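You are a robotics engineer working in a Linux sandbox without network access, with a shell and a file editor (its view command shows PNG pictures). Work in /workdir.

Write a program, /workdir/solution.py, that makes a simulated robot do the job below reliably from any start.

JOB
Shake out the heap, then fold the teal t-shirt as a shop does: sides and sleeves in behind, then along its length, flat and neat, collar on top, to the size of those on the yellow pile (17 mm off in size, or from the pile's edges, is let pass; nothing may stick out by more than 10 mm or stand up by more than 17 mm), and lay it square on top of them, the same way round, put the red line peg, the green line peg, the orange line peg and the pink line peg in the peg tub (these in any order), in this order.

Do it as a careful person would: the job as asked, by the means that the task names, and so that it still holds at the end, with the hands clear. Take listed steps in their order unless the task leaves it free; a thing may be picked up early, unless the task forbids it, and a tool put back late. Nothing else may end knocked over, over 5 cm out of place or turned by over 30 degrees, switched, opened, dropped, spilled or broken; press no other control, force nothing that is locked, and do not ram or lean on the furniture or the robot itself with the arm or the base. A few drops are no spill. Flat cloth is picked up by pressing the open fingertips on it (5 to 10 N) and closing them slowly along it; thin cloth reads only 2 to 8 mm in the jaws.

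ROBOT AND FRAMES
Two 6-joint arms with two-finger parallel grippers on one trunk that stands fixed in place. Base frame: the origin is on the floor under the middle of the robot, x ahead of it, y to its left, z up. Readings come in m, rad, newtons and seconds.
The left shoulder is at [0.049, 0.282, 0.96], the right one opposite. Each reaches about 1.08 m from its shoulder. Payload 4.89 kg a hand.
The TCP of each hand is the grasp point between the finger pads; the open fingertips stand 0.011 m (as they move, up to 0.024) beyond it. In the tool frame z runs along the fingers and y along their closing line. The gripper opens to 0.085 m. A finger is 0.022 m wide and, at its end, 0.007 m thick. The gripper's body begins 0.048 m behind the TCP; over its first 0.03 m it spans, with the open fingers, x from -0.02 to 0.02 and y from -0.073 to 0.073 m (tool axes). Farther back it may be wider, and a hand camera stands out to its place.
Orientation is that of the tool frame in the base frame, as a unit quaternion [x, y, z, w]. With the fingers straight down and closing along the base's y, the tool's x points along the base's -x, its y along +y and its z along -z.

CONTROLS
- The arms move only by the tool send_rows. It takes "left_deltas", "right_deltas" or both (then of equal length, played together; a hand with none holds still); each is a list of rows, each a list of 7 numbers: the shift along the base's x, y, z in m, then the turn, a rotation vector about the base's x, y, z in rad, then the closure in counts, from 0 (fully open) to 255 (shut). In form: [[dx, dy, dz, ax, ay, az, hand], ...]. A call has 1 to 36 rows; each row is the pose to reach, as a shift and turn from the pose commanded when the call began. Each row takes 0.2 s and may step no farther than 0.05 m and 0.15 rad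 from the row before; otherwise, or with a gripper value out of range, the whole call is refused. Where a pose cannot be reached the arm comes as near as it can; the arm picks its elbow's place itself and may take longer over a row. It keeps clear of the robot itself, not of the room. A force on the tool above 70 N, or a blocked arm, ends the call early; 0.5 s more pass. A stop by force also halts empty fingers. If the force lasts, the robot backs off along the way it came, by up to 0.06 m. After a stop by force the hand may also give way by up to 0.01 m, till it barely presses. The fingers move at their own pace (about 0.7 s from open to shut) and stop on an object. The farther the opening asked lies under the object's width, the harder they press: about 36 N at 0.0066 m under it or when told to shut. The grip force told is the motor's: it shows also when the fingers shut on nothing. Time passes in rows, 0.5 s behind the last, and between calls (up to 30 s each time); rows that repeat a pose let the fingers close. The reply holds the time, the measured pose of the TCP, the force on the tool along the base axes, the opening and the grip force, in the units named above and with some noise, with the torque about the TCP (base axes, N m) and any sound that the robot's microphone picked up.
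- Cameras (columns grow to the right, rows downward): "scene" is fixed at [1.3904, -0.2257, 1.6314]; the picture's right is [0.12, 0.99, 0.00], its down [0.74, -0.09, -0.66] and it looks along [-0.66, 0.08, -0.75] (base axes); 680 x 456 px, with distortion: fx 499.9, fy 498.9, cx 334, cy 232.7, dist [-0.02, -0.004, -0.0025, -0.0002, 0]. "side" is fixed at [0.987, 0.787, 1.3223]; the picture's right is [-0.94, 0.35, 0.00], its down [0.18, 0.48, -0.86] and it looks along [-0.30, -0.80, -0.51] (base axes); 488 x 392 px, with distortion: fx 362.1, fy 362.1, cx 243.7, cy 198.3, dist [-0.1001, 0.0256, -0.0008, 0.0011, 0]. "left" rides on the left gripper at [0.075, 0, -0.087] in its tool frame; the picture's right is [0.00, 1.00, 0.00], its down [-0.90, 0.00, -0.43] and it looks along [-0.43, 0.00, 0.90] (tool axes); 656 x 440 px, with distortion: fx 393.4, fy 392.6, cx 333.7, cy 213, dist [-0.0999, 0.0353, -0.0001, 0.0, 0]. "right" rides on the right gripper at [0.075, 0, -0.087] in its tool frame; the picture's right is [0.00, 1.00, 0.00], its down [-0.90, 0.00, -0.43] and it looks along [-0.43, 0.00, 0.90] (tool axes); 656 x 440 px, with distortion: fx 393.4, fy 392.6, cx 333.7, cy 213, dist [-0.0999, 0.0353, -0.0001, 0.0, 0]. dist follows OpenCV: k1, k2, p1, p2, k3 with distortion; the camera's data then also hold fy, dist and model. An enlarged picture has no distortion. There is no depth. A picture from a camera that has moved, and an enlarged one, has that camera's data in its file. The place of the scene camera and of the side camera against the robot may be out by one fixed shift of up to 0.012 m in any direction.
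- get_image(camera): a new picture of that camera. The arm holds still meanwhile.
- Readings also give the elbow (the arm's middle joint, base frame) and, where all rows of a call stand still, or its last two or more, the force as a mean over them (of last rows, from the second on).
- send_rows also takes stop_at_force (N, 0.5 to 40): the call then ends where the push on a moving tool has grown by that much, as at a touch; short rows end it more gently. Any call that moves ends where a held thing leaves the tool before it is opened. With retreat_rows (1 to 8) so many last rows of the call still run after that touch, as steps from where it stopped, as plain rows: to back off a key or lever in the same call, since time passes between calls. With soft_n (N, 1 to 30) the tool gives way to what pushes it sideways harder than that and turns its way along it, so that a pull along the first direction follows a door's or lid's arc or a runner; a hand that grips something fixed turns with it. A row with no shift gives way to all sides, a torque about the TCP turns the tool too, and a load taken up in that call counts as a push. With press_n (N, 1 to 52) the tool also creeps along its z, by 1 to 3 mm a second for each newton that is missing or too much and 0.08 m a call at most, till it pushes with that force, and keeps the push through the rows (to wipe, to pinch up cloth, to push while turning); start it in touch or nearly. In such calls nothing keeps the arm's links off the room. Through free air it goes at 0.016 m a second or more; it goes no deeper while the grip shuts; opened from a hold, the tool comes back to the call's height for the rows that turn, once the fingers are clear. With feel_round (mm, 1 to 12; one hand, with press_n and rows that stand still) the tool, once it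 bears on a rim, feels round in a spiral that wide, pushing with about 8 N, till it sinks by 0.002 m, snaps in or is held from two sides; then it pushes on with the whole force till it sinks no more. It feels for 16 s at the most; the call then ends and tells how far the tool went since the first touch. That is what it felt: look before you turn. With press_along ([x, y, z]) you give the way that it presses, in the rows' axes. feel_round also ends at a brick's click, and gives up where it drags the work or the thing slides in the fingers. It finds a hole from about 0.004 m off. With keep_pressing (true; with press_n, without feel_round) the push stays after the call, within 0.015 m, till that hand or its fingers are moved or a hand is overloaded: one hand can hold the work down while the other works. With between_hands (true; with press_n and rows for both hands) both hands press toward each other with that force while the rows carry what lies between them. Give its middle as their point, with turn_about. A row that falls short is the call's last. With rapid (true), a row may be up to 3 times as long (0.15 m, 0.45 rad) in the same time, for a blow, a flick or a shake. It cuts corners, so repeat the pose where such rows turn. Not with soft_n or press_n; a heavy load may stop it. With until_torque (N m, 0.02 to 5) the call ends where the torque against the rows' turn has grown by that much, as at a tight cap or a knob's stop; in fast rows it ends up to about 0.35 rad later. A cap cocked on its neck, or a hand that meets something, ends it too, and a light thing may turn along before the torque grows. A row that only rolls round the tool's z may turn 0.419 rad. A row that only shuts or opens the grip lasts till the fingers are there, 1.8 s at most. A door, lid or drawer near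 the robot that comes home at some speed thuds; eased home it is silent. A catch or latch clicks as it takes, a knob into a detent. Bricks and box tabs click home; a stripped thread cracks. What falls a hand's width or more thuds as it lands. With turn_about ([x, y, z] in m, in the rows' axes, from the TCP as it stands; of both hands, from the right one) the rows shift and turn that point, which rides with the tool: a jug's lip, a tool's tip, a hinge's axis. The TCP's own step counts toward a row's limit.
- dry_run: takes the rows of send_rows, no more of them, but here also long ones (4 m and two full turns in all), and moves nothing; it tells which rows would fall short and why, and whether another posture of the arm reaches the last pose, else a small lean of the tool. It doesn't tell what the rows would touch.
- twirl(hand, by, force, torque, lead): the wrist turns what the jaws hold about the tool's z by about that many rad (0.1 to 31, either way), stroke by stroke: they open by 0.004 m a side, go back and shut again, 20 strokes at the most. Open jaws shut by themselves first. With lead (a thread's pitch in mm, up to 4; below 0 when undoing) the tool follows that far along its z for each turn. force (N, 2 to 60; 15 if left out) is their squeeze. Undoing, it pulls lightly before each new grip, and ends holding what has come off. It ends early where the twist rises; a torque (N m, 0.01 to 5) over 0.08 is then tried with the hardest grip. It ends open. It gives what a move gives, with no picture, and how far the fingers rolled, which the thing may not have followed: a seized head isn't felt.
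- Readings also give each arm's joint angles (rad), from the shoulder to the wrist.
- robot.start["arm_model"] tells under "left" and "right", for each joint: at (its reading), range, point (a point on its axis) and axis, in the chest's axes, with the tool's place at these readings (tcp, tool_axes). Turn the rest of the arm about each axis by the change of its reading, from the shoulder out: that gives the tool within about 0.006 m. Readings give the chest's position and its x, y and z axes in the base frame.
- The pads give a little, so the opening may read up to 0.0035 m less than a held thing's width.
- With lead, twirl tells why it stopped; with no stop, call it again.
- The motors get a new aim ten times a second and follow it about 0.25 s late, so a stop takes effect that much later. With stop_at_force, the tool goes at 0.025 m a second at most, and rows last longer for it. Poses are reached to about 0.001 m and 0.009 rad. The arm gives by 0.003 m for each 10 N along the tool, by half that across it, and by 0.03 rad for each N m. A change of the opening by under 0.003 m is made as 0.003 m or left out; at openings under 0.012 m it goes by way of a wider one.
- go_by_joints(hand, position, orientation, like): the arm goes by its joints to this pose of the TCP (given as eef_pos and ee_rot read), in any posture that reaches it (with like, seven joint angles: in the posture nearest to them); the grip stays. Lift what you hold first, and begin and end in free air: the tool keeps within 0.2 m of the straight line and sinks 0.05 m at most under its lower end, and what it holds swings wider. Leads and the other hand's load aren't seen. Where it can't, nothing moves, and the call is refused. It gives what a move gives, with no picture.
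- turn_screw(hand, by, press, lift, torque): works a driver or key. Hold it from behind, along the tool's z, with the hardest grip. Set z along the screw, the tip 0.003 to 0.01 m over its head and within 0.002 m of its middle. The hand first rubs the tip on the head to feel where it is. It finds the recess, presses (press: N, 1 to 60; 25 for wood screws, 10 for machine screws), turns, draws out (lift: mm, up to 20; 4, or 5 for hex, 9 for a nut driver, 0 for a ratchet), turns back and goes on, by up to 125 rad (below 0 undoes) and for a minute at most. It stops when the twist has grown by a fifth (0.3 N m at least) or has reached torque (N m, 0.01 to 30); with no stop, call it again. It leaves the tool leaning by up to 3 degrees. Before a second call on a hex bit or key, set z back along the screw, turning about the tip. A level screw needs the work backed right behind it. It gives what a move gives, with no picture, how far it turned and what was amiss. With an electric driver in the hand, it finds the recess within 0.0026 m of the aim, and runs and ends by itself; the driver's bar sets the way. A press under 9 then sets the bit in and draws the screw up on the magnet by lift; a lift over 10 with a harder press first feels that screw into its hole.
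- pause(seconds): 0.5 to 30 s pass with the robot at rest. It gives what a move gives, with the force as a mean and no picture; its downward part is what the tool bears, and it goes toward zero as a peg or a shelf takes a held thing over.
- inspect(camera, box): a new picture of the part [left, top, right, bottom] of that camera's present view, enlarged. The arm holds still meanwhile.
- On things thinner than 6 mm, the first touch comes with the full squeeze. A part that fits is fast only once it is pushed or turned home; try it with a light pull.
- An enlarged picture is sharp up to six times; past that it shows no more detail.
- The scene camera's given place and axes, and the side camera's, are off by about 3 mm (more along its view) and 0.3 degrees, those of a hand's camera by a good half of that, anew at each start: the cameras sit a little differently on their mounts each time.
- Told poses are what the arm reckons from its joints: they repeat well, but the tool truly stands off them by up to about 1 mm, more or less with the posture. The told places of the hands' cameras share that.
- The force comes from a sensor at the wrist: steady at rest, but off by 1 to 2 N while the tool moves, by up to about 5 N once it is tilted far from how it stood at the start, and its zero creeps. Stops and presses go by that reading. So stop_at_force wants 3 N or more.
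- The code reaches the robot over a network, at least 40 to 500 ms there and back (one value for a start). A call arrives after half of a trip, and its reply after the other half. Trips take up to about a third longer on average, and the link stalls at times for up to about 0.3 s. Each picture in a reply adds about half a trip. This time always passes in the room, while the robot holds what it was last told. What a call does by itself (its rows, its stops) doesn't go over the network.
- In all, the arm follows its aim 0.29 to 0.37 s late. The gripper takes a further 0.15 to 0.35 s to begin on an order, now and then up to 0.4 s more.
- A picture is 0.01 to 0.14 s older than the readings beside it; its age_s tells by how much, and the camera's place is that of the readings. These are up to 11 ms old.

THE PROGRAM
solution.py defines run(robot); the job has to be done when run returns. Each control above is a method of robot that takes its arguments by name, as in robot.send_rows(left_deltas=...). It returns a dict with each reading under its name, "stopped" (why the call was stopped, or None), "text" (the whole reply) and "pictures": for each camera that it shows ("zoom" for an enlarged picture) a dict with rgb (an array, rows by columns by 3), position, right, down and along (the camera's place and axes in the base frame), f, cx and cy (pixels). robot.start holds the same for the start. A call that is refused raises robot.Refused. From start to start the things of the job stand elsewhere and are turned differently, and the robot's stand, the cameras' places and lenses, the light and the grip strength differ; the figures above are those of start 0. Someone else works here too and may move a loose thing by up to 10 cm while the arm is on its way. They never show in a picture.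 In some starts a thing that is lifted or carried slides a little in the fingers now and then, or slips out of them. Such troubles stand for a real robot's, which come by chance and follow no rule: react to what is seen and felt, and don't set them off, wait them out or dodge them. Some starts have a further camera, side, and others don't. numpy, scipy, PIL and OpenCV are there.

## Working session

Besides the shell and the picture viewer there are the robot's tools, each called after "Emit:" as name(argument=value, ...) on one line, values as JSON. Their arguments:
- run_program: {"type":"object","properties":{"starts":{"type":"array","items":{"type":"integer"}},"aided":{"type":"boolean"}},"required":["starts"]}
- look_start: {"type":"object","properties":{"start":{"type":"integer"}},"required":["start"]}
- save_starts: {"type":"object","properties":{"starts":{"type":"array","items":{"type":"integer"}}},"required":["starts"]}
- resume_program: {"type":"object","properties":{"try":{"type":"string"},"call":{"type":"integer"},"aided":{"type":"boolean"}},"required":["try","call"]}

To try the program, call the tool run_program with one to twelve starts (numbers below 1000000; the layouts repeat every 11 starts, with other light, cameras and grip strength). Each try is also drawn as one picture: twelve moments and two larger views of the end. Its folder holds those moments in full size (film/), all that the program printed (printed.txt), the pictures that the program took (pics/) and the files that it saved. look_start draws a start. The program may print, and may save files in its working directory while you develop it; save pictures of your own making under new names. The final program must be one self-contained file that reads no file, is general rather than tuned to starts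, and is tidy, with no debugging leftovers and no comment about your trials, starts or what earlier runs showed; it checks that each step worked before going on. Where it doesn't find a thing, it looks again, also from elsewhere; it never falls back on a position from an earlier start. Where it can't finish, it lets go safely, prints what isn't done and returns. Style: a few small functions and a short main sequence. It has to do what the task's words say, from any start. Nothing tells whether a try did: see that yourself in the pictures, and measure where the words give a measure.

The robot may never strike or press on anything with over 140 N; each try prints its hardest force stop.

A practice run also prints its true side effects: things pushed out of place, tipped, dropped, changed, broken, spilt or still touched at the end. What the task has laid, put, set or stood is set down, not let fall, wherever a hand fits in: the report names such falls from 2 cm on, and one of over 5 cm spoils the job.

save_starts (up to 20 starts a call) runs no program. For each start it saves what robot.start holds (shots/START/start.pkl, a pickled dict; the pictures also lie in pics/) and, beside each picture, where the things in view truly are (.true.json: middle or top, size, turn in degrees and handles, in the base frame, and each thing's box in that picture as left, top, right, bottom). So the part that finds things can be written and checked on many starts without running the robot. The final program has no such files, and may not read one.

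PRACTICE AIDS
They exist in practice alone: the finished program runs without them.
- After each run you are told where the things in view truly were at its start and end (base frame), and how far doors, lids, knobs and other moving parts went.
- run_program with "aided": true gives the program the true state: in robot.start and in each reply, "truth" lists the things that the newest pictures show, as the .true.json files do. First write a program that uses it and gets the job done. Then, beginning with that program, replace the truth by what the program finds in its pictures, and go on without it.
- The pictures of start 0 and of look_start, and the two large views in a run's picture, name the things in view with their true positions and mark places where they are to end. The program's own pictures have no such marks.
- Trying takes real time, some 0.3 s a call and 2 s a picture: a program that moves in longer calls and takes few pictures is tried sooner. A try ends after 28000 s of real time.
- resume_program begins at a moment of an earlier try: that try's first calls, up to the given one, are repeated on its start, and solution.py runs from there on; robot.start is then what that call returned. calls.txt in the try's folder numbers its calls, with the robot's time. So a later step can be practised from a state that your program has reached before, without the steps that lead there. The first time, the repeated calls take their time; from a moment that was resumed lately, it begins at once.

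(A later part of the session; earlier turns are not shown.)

View /workdir/v/a.png

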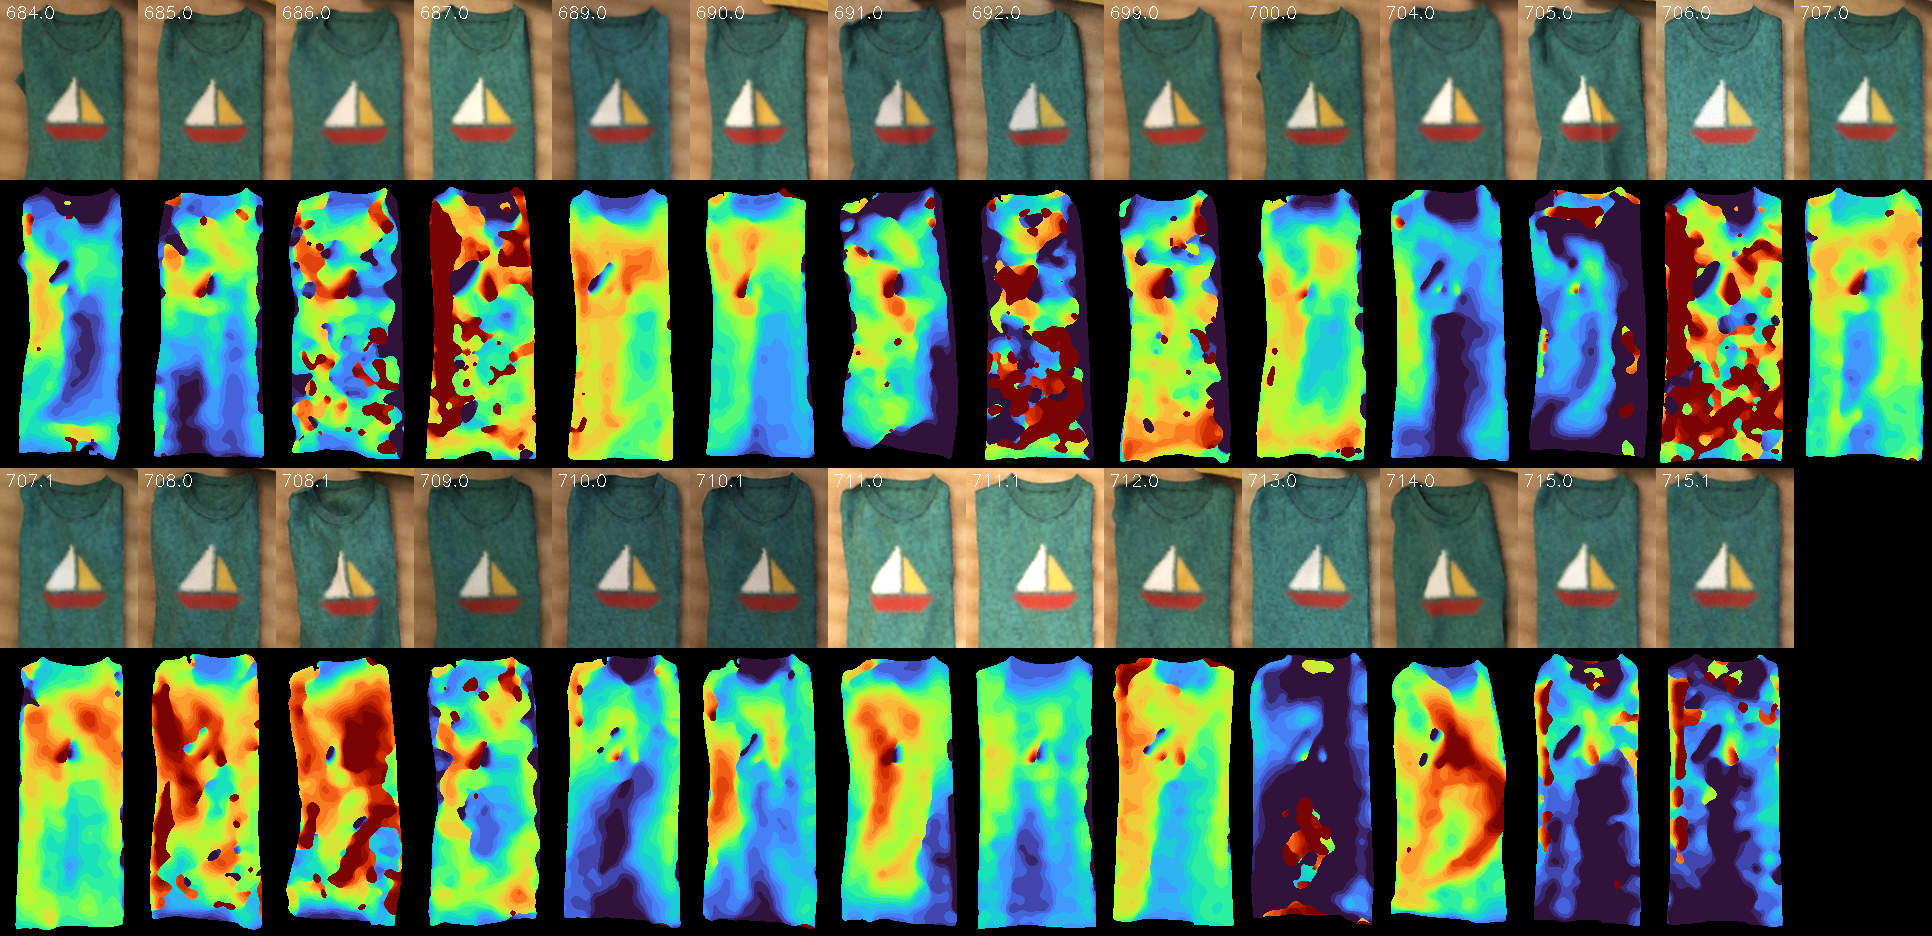

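```bash
cd /workdir; ls; ls dev; wc -l dev/prog.py; cat dev/knobs.py; cat dev/aid.py
```

```text
dev
log.txt
pics
runs
shots
solution.py
start0
v
__pycache__
aid.py
b2.py
b3.py
ed.py
ends.py
fake.py
flow.py
geo.py
hang.py
kin.py
knobs.py
lib.py
mont.py
ops.py
ops2.py
ops3.py
ops4.py
pp.sh
prog.py
q.py
queue.json
see.py
sim.py
stack.py
stereo.py
strips.py
sum.sh
surv.py
tops.py
909 dev/prog.py
LINE=lambda u,z:[(0.02,0.04,0),(0.085,0.11,0),(u,z,0),(0.16,0.148,10),(0.13,0.118,20),(0.08,0.075,30),(0.03,0.034,40),(0.0,0.006,40)]
BASE=dict(f=(0.08,0.083),w=0.046,taut=0.012,tuck=LINE(0.165,0.175),inset=0.05,wy=0.056,tauty=0.008,inward=33,tries=2,again=1,pegs=0,
 lay=((0.115,0.215,20),(0.1,0.195,25),(0.005,0.125,35),(-0.066,0.05,45),(-0.089,0.015,45)))
import itertools
V=[dict(f=f,inset=i,tauty=t) for t,f,i in itertools.product((0.002,0.01),((0.078,0.08),(0.083,0.086),(0.088,0.088)),(0.043,0.052))]
def vary(n,k): return V[(n+k*7)%12] if k==0 else dict(V[(n+7)%12],wy=0.046)
"""development helpers: logging and per-start knobs"""
import os,re,time,numpy as np
from lib import log,startno
_t=[0,time.time()]
def logplan(cost,poses,arm):
    log('PLAN',round(cost),{h:' '.join('%d/%d/%d'%tuple(p[h][3:6]) for p in poses) for h in poses[0]})
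    bad=max(arm(h,p[h])[1][0] for p in poses for h in p)
    if bad>0: log('UNREACH',round(bad,3))
def logmove(rows,clear,arm):
    bad=max(arm(h,np.array([r[h] for r in rows[1:]]))[1].max() for h in rows[0])
    if bad>0.008: log('UNREACH move',round(bad,3))
    if min(clear)<0.01: log('CLOSE',np.round(min(clear),3),int(np.argmin(clear)),len(clear))
def logsend(s):
    L=s.reading; f=lambda h:f"{np.round(s.pose(h)[:3],3)} {np.round(s.pose(h)[3:6])} w={L[h+'_width']:.4f} F={L[h+'_contact_force']}"
    log(f"[t={L['t']:.1f} dt={L['t']-_t[0]:.1f} real={time.time()-_t[1]:.1f}] L {f('left')} R {f('right')} stop={str(L['stopped'])[:90]}"); _t[:]=L['t'],time.time()
def logpic(L):
    log('pic',list(L['pictures'])[0],[{k:v for k,v in t.items() if k!='box'} for t in L.get('truth') or []]); return L
K={}
def nextknobs(k):
    import knobs
    v=knobs.vary(startno(),k); K.clear(); K.update(knobs.BASE,**v); log('VARY',v)
def guarded(main,robot):
    import traceback,knobs
    K.clear(); K.update(knobs.BASE)
    try: main(robot)
    except Exception as e: log(traceback.format_exc()); print('FAIL',repr(e)[:80])
def endviews(bot,G,ga,g):
    spot=g['spot']; q=bot.pose('right')
    def views():
        log('VIEWS',*G,ga)
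        for s in(1,-1): bot.move({'right':g['shifted'](q,(0.025*s,0.04*s,-0.03))}); bot.picture('right')
    views()
    if K.get('pat'):
        u=g['toward'](ga); v=g['toward'](ga+90)
        for a in(-0.085,-0.04,0.005,0.05):
            bot.carry({'right':spot(G+u*a,0.87,ga,opening=0.07)},{'right':spot(G+u*a,0.825,ga,opening=0.07)}); bot.feel_down('right',0.79,8); bot.nudge(['right'],(0,0,0.05))
        bot.move({'right':q}); log('PATTED'); views()
    if not K.get('sideview'): return
    bot.move({'right':spot(G-[0.15,0.2],1.1,opening=0.085)},{'left':spot(G+g['toward'](ga+90)*0.27,0.86,ga-90,(0,60),0.085)}); bot.picture('left')
    bot.carry({'left':spot(G+g['toward'](ga+90)*0.35,1.0,ga-90,opening=0.085)})
```

```bash
cd /workdir; sed -n 1,420p dev/prog.py
```

```text
"""Shake out the teal t-shirt, fold it onto the yellow pile, then put the line pegs in the tub.

Angles are in degrees. A pose is [x, y, z, yaw, roll, tilt, opening], taken at the closed
fingertips. A spot is a wish for a pose, [x, y, z, yaw, lean along x, lean along y, opening], with z
the height of the lowest finger corner. A way is a dict that gives each moving hand a pose or spot.
"""
import itertools
import sys; sys.path.insert(0, '/workdir/dev'); from aid import *  #dev

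import cv2
import numpy as np
from scipy.spatial import cKDTree
from scipy.spatial.distance import cdist
from scipy.spatial.transform import Rotation

SIDE = {"left": 1, "right": -1}
TABLE = 0.74
PILE_TOP = TABLE + 0.042
FOLDED = np.array([0.189, 0.229])  # width and length of a folded shirt
PEGS = ("red", "green", "orange", "pink")
OPEN = 0.085
TIP = 0.024  # from the TCP to the closed fingertips
UP = np.array([0.0, 0.0, 1.0])
DOWN = Rotation.from_quat([0, 1, 0, 0])
LEANS = np.array(list(itertools.product(range(-66, 67, 11), repeat=2)), float)


class Trouble(Exception):
    """A step did not work."""


# ---------------------------------------------------------------- geometry

def bearing(v):
    return np.degrees(np.arctan2(v[1], v[0]))


def toward(angle):
    return np.array([np.cos(np.radians(angle)), np.sin(np.radians(angle))])


def unit(v):
    return v / np.linalg.norm(v, axis=-1, keepdims=True)


def wrap(angle, period=360):
    return (angle + period / 2) % period - period / 2


def spot(xy, z, yaw=0, lean=(0, 0), opening=0.0):
    return np.array([xy[0], xy[1], z, yaw, *lean, opening], float)


def shifted(q, by=(0, 0, 0), opening=None):
    return np.r_[q[:3] + by, q[3:6], q[6] if opening is None else opening]


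def pair(xy, z, span, facing=0, yaw=90, lean=0, inward=0, opening=0.0):
    """Both hands abreast of the direction `facing`, leaning that way and toward each other."""
    across = toward(facing + 90)
    return {h: spot(xy + s * across * span / 2, z, facing + yaw,
                    lean * toward(facing) - s * inward * across, opening) for h, s in SIDE.items()}


def rotation(q):
    return Rotation.from_euler("ZXY", q[..., 3:6] * [1, 1, -1], degrees=True) * DOWN


def tcp(q):
    return q[..., :3] - TIP * rotation(q).as_matrix()[..., 2]


def overhang(q):
    """How far the lowest finger corner lies under the pose's point."""
    x, y, z = rotation(q).as_matrix()[..., 2, :].T
    return 0.013 * (q[..., 6] / OPEN) ** 2.7 * z + abs(y) * (q[..., 6] / 2 + 0.004) + abs(x) * 0.011


# ---------------------------------------------------------------- reach and clearance

def arm_base(hand):
    return np.array([0.06, 0.42 * SIDE[hand], 0.96])


def easy_yaw(hand, xy):
    """The yaw that puts the last joint in the middle of its range."""
    return bearing(xy[:2] - arm_base(hand)[:2]) + 8 * SIDE[hand]


def arm(hand, q):
    """For each pose: balls (x, y, z, radius) that cover the arm, and a strain, over 0 if out of reach."""
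    q, s, base = np.atleast_2d(q), SIDE[hand], arm_base(hand)
    x, y, z = rotation(q).as_matrix().transpose(2, 0, 1)
    grasp = q[:, :3] - TIP * z
    wrist3 = grasp - 0.2417 * z
    w = (wrist3 - base).T
    pan = np.arctan2(w[1], w[0]) + s * np.arcsin(0.128 / np.maximum(0.13, np.hypot(w[0], w[1])))
    out = np.c_[np.cos(pan), np.sin(pan), 0 * pan]
    normal = np.cross(UP, out)
    link = unit(np.cross(z, normal))
    wrist2 = wrist3 - 0.0997 * link
    wrist1 = wrist2 - ((wrist2 - base) * normal).sum(1, keepdims=True) * normal
    far = np.linalg.norm(wrist1 - base, axis=1, keepdims=True)
    rise = np.arcsin((wrist1 - base)[:, 2:] / far)
    rise += np.arccos(np.minimum(1, (0.425 ** 2 + far ** 2 - 0.392 ** 2) / (0.85 * far)))
    elbow = base + 0.425 * (np.cos(rise) * out + np.sin(rise) * UP)
    parts = [(base - s * 0.138 * normal, elbow - s * 0.138 * normal, 0.06, 4), (elbow, wrist1, 0.052, 8),
             (wrist1, wrist2, 0.052, 3), (wrist2, wrist3 + 0.02 * link, 0.052, 3),
             (wrist3 - 0.03 * z, grasp - 0.1 * z, 0.048, 5),
             (grasp - 0.07 * z + 0.045 * y, grasp - 0.07 * z - 0.045 * y, 0.024, 4),
             (grasp - 0.09 * z, grasp - 0.095 * z + 0.075 * x, 0.027, 3)]
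    balls = np.hstack([np.dstack([np.linspace(a, b, n, axis=1), np.full((len(q), n), radius)])
                       for a, b, radius, n in parts])
    twist = (x * link).sum(1) - np.cos(np.radians(14))
    low = TABLE + 0.008 - (balls[:, -12:, 2] - balls[:, -12:, 3]).min(1)
    return balls, np.max([far[:, 0] - 0.803, twist, low], axis=0)


def gaps(left, right):
    """Least distance between each posture of the left arm and each of the right."""
    a, b = left.reshape(-1, 4), right.reshape(-1, 4)
    free = cdist(a[:, :3], b[:, :3]) - a[:, 3:] - b[:, 3]
    return free.reshape(*left.shape[:2], *right.shape[:2]).min((1, 3))


def choices(hand, wish):
    """The best poses for a spot, with their costs and balls. Open fingers come down level."""
    q = np.tile(wish, (len(LEANS), 1))
    q[:, 4:6] = LEANS
    if wish[6] > 0 and wish[2] < TABLE + 0.075:
        q = q[q[:, 4] == 0]
    q[:, 2] += overhang(q)
    balls, strain = arm(hand, q)
    lean = np.radians(np.hypot(*wish[4:6]))
    axis = np.r_[np.sin(lean) * toward(bearing(wish[4:6])), -np.cos(lean)]
    off = np.degrees(np.arccos(np.clip(rotation(q).as_matrix()[..., 2] @ axis, -1, 1)))
    cost = off ** 1.5 + (strain > 0) * (1e3 + 1e5 * strain)
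    best = np.argsort(cost)[:24]
    return q[best], cost[best], balls[best]


def tracks(hand, ways, now, either_way):
    """Choices along the ways for one hand; an empty hand may take its fingers either way round."""
    if hand not in ways[0]:
        return [(0, [(now[None], np.zeros(1), arm(hand, now)[0])] * len(ways))]
    spots = np.array([way[hand] for way in ways])
    twist = spots[:, 3] - [easy_yaw(hand, s) for s in spots]
    turns = [t for t in range(-540, 541, 180) if either_way and abs(twist + t).max() < 166]
    return [(2 * abs(twist + t).mean() + abs(spots[0, 3] + t - now[3]),
             [choices(hand, s + t * np.eye(7)[3]) for s in spots])
            for t in turns or [180 * round((now[3] - spots[0, 3]) / 180)]]


def plan(ways, now, either_way=False):
    """Poses for ways of spots: each hand leans as near its wish as reach and the other arm allow."""
    plans = []
    for (left_cost, lefts), (right_cost, rights) in itertools.product(
            *[tracks(h, ways, now[h], either_way) for h in SIDE]):
        total, trail = np.array([[left_cost + right_cost]]), []
        before = [now[h][None] for h in SIDE]
        for left, right in zip(lefts, rights):
            weight = 0.15 if trail or not either_way else 0
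            a, b = [weight * cdist(p[:, 4:6], c[0][:, 4:6]) ** 2 for p, c in zip(before, (left, right))]
            steps = total[:, :, None, None] + a[:, None, :, None] + b[None, :, None, :]
            steps = steps.reshape(total.size, len(left[0]), len(right[0]))
            trail.append((left[0], right[0], steps.argmin(0), total.shape))
            crowding = 4e4 * np.maximum(0, 0.035 - gaps(left[2], right[2]))
            total, before = steps.min(0) + left[1][:, None] + right[1] + crowding, (left[0], right[0])
        pick, poses = np.unravel_index(total.argmin(), total.shape), []
        for *both, came, shape in reversed(trail):
            poses.insert(0, {h: q[k] for h, q, k in zip(SIDE, both, pick) if h in ways[0]})
            pick = np.unravel_index(came[pick], shape)
        plans.append((total.min(), poses))
    logplan(*min(plans, key=lambda p: p[0]), arm)  #dev
    return min(plans, key=lambda p: p[0])[1]


# ---------------------------------------------------------------- moving

def between(start, end, step):
    """The fewest even rows that take each hand from start to end."""
    for n in itertools.count(1):
        rows = {h: np.linspace(start[h], end[h], n + 1) for h in start}
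        if all(np.linalg.norm(np.diff(tcp(q), axis=0), axis=1).max() < step
               and (rotation(q[1:]) * rotation(q[:-1]).inv()).magnitude().max() < 0.14
               for q in rows.values()):
            return [{h: rows[h][i] for h in start} for i in range(1, n + 1)]


class Bot:
    """The two arms, driven in poses."""

    def __init__(self, robot):
        self.robot, self.reading = robot, robot.start
        self.opening = {h: min(OPEN, robot.start[h + "_width"]) for h in SIDE}

    def pose(self, hand):
        turn = Rotation.from_quat(self.reading[hand + "_ee_rot"])
        tips = self.reading[hand + "_eef_pos"] + TIP * turn.as_matrix()[:, 2]
        yaw, roll, tilt = (turn * DOWN.inv()).as_euler("ZXY", degrees=True)
        easy = easy_yaw(hand, tips)
        return np.r_[tips, easy + wrap(yaw - easy), roll, -tilt, self.opening[hand]]

    def poses(self):
        return {h: self.pose(h) for h in SIDE}

    def width(self, hand):
        return self.reading[hand + "_width"]

    def holds(self, hand):
        return self.opening[hand] == 0 and self.width(hand) > 0.0005

    def send(self, rows, **options):
        """One call that plays these ways, a row each. Tells why it stopped, if it did."""
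        deltas = {}
        for h in rows[0]:
            now, q = self.pose(h), np.array([row[h] for row in rows])
            turn = (rotation(q) * rotation(now).inv()).as_rotvec()
            deltas[h + "_deltas"] = np.c_[tcp(q) - tcp(now), turn, np.round(255 * (1 - q[:, 6] / OPEN))].tolist()
        try:
            self.reading = self.robot.send_rows(**deltas, **options)
        except self.robot.Refused as refusal:
            raise Trouble(f"a move was refused: {refusal}")
        self.opening.update({h: q[6] for h, q in rows[-1].items()})
        logsend(self)  #dev
        return self.reading["stopped"]

    def move(self, *ways, step=0.046):
        """Go through ways of poses; a hand that a way leaves out keeps its pose."""
        now = self.poses()
        rows = [{h: now[h] for h in SIDE if any(h in way for way in ways)}]
        for way in ways:
            rows += between(rows[-1], {**rows[-1], **way}, step)
        clear = [gaps(*[arm(h, row.get(h, now[h]))[0] for h in SIDE])[0, 0] for row in rows]
        logmove(rows, clear, arm)  #dev
        if min(clear) < min(-0.01, clear[0] - 0.003):
            raise Trouble("the arms would meet")
        for part in np.array_split(rows[1:], int(np.ceil((len(rows) - 1) / 36))):
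            stopped = self.send(part)
            if stopped:
                raise Trouble(stopped)
        if any(np.linalg.norm(self.pose(h)[:3] - q[:3]) > 0.03 for h, q in rows[-1].items()):
            raise Trouble("a hand fell short")

    def carry(self, *ways, either_way=False, step=0.046):
        """Go through ways of spots."""
        self.move(*plan(ways, self.poses(), either_way), step=step)

    def nudge(self, hands, by=(0, 0, 0), opening=None):
        self.move({h: shifted(self.pose(h), by, opening) for h in hands})

    def feel_down(self, hand, floor, force=4):
        """Sink till the hand, or what it holds, touches something. Tells the height reached."""
        q = self.pose(hand)
        rows = between({hand: q}, {hand: shifted(q, UP * (floor + overhang(q) - q[2]))}, 0.01)
        self.send(rows, stop_at_force=force)
        return self.pose(hand)[2] - overhang(self.pose(hand))

    def slide_fingers(self, hands, opening, force):
        """Press the fingertips down and slide them to this opening, with a slight rub."""
        now = self.poses()
        rows = [{h: shifted(now[h], np.r_[rub * toward(now[h][3]), 0], now[h][6] + (opening - now[h][6]) * i / 4)
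                 for h in hands} for i, rub in enumerate(0.0013 * np.array([0, -1, 1, -1, 1]))]
        self.send(rows, press_n=force, press_along=[0, 0, -1])

    def shake(self, hands, by):
        now = self.poses()
        rows = [{h: shifted(now[h], k * np.array(by)) for h in hands} for k in (-1, -1, 0, 0) * 3]
        if self.send(rows, rapid=True):
            raise Trouble("the shirt left the hand in the shake")

    def picture(self, camera):
        return logpic(self.robot.get_image(camera=camera))["pictures"][camera]  #dev
        return self.robot.get_image(camera=camera)["pictures"][camera]


# ---------------------------------------------------------------- seeing

CELL = 0.002
GRID = np.dstack(np.meshgrid(np.arange(0.53, 1.25, CELL), np.arange(-0.8, 0.8, CELL), indexing="ij"))
# A tint is log(red / green) + 1j * log(blue / green); all but WOOD are taken against the table's own.
WOOD = 0.24 - 0.36j
TINTS = {"wood": 0, "cream": -0.1 + 0.26j, "grey": -0.2 + 0.33j, "blue": -0.36 + 0.5j, "teal": -0.62 + 0.2j,
         "yellow": 0.02 - 0.33j, "red": 0.75 + 0.18j, "green": -0.62 - 0.2j, "orange": 0.3 - 0.19j,
         "pink": 0.28 + 0.5j}


def laid_out(picture, z):
    """The picture as it would lie on the level z, cell by cell of GRID."""
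    rays = np.dstack([GRID, np.full(GRID.shape[:2], z)]) - picture["position"]
    depth = np.maximum(rays @ picture["along"], 1e-3)
    x, y = rays @ picture["right"] / depth, rays @ picture["down"] / depth
    k1, k2, p1, p2, k3 = picture.get("dist", np.zeros(5))
    r2 = np.minimum(x * x + y * y, 2)
    radial = 1 + k1 * r2 + k2 * r2 ** 2 + k3 * r2 ** 3
    u = picture["cx"] + picture["f"] * (x * radial + 2 * p1 * x * y + p2 * (r2 + 2 * x * x))
    v = picture["cy"] + picture.get("fy", picture["f"]) * (y * radial + p1 * (r2 + 2 * y * y) + 2 * p2 * x * y)
    return cv2.remap(np.float32(picture["rgb"]), np.float32(u), np.float32(v), cv2.INTER_LINEAR)


def colours(picture, z):
    """For each cell, the index of the nearest of TINTS."""
    red, green, blue = np.log(cv2.GaussianBlur(laid_out(picture, z), (0, 0), 0.7) + 8).transpose(2, 0, 1)
    tint = red - green + 1j * (blue - green)
    wood = np.append(tint[(abs(tint - WOOD) < 0.2) & (GRID[..., 0] > 0.58)], WOOD)
    tint = np.where(red + green + blue > 7.5, tint - np.median(wood.real) - 1j * np.median(wood.imag), 0)
    return np.argmin([abs(tint - t) for t in TINTS.values()], axis=0)


def cells(view, colour):
    return np.uint8(view == list(TINTS).index(colour))


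def outlines(mask, bridge=1):
    """Outlines of the patches in a mask, as points on the table, the largest first."""
    mask = cv2.morphologyEx(cv2.medianBlur(mask, 3), cv2.MORPH_CLOSE, np.ones((bridge, bridge), np.uint8))
    found = sorted(cv2.findContours(mask, cv2.RETR_EXTERNAL, cv2.CHAIN_APPROX_NONE)[0], key=cv2.contourArea)
    return [GRID[c[:, 0, 1], c[:, 0, 0]] for c in reversed(found)]


def filled(outline):
    corners = np.int32(np.round((outline - GRID[0, 0]) / CELL)[:, ::-1])
    return cv2.fillPoly(np.zeros(GRID.shape[:2], np.uint8), [corners], 1)


def covered(outline):
    return filled(cv2.convexHull(np.float32(outline))[:, 0])


def middle(outline):
    return GRID[filled(outline) > 0].mean(0)


def area(outline):
    return cv2.contourArea(np.float32(outline))


def box(outline):
    """Centre, bearing of the long sides, and (width, length) of the tightest rectangle."""
    centre, size, angle = cv2.minAreaRect(np.float32(outline))
    return np.array(centre), wrap(angle + 90 * (size[1] > size[0]), 180), np.sort(size)


def find(view, colour, least=0.005):
    """The outline of the largest patch of a colour, or None if it covers less than `least` square metres."""
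    found = outlines(cells(view, colour), bridge=3)
    return found[0] if found and area(found[0]) > least else None


def find_peg(view, colour):
    """The outline of a peg, or None. The shirt's print is left out, and the orange blur around red."""
    mask, shirt = cells(view, colour), find(view, "teal")
    if colour == "orange":
        mask &= 1 - cv2.dilate(cv2.medianBlur(cells(view, "red"), 3), np.ones((7, 7), np.uint8))
    if shirt is not None:
        mask &= 1 - cv2.dilate(covered(shirt), np.ones((7, 7), np.uint8))
    for outline in outlines(mask, bridge=7):
        centre, _, (width, length) = box(outline)
        if centre[0] > 0.56 and width < 0.045 and 0.035 < length < 0.085 and area(outline) > 0.0004:
            return outline
    return None


def survey(bot, mid, apart=0.125):
    """Raise both hands, open, over the line y = mid and see the table with both their cameras."""
    up = {h: spot(q, max(q[2], 0.83), q[3], opening=q[6]) for h, q in bot.poses().items()}
    out = {h: spot([min(q[0], 0.8), mid + SIDE[h] * max(0.16, SIDE[h] * (q[1] - mid))], max(q[2], 0.9), q[3],
                   opening=OPEN) for h, q in up.items()}
    bot.move(*plan([up, out], bot.poses()), pair([0.63, mid], 1.196, 2 * apart, yaw=0, opening=OPEN))
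    left, right = [colours(bot.picture(h), TABLE + 0.006) for h in SIDE]
    return np.where(GRID[..., 1] > mid, left, right)


def look_down(bot, hand, xy, z):
    """A picture from as straight above a point as the hand can get; the other hand stands back."""
    other, = set(SIDE) - {hand}
    poses = np.array([[xy[0] - 0.06 - 0.0048 * tilt, xy[1], z, 0, 0, tilt, bot.opening[hand]]
                      for tilt in range(-22, 45, 11)])
    bot.move({hand: poses[np.argmin(np.maximum(0, arm(hand, poses)[1]))],
              other: spot([0.55, SIDE[other] * max(0.3, SIDE[other] * xy[1] + 0.4)], 1.15, opening=OPEN)})
    return bot.picture(hand)


def locate(bot, hand, colour, near, z):
    """The outline of a large thing, seen from above. If it is not near that place, the scene camera is asked."""
    for _ in range(3):
        if near is not None:
            outline = find(colours(look_down(bot, hand, near, z + 0.26), z), colour)
            if outline is not None and np.linalg.norm(middle(outline) - near) < 0.04:
                return outline
        if near is None or outline is None:
            outline = find(colours(bot.picture("scene"), z), colour)
        near = None if outline is None else middle(outline)
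    raise Trouble(f"nothing {colour} is to be seen")


# ---------------------------------------------------------------- the shirt's shape

def traced(corners):
    return np.vstack([np.linspace(a, b, int(np.linalg.norm(b - a) / 0.003) + 1, endpoint=False)
                      for a, b in zip(corners[:-1], corners[1:])])


HALF_SHIRT = np.array([(0, 0.006), (0.05, 0), (0.15, 0.052), (0.24, 0.105), (0.19, 0.18), (0.15, 0.17),
                       (0.148, 0.415), (0, 0.415)])
SLEEVE_TIP, HEM_CORNER = HALF_SHIRT[3], HALF_SHIRT[6]
SHIRT = traced(np.vstack([HALF_SHIRT, (HALF_SHIRT * [-1, 1])[-2::-1]]))
ONE_SIDE = SHIRT[(SHIRT[:, 0] < 0.07) & (SHIRT[:, 1] < 0.38)]
LAID = SHIRT[(SHIRT[:, 0] < 0) | (SHIRT[:, 1] < 0.26)]  # the far hem corner may be tucked under


class Frame:
    """Places on a shirt: across its middle line, and along that from the collar to the hem."""

    def __init__(self, outline, origin, along):
        self.outline, self.origin, self.along = outline, origin, along
        self.across = np.array([along[1], -along[0]])
        self.points = (outline - origin) @ np.array([self.across, along]).T

    def at(self, across, along):
```

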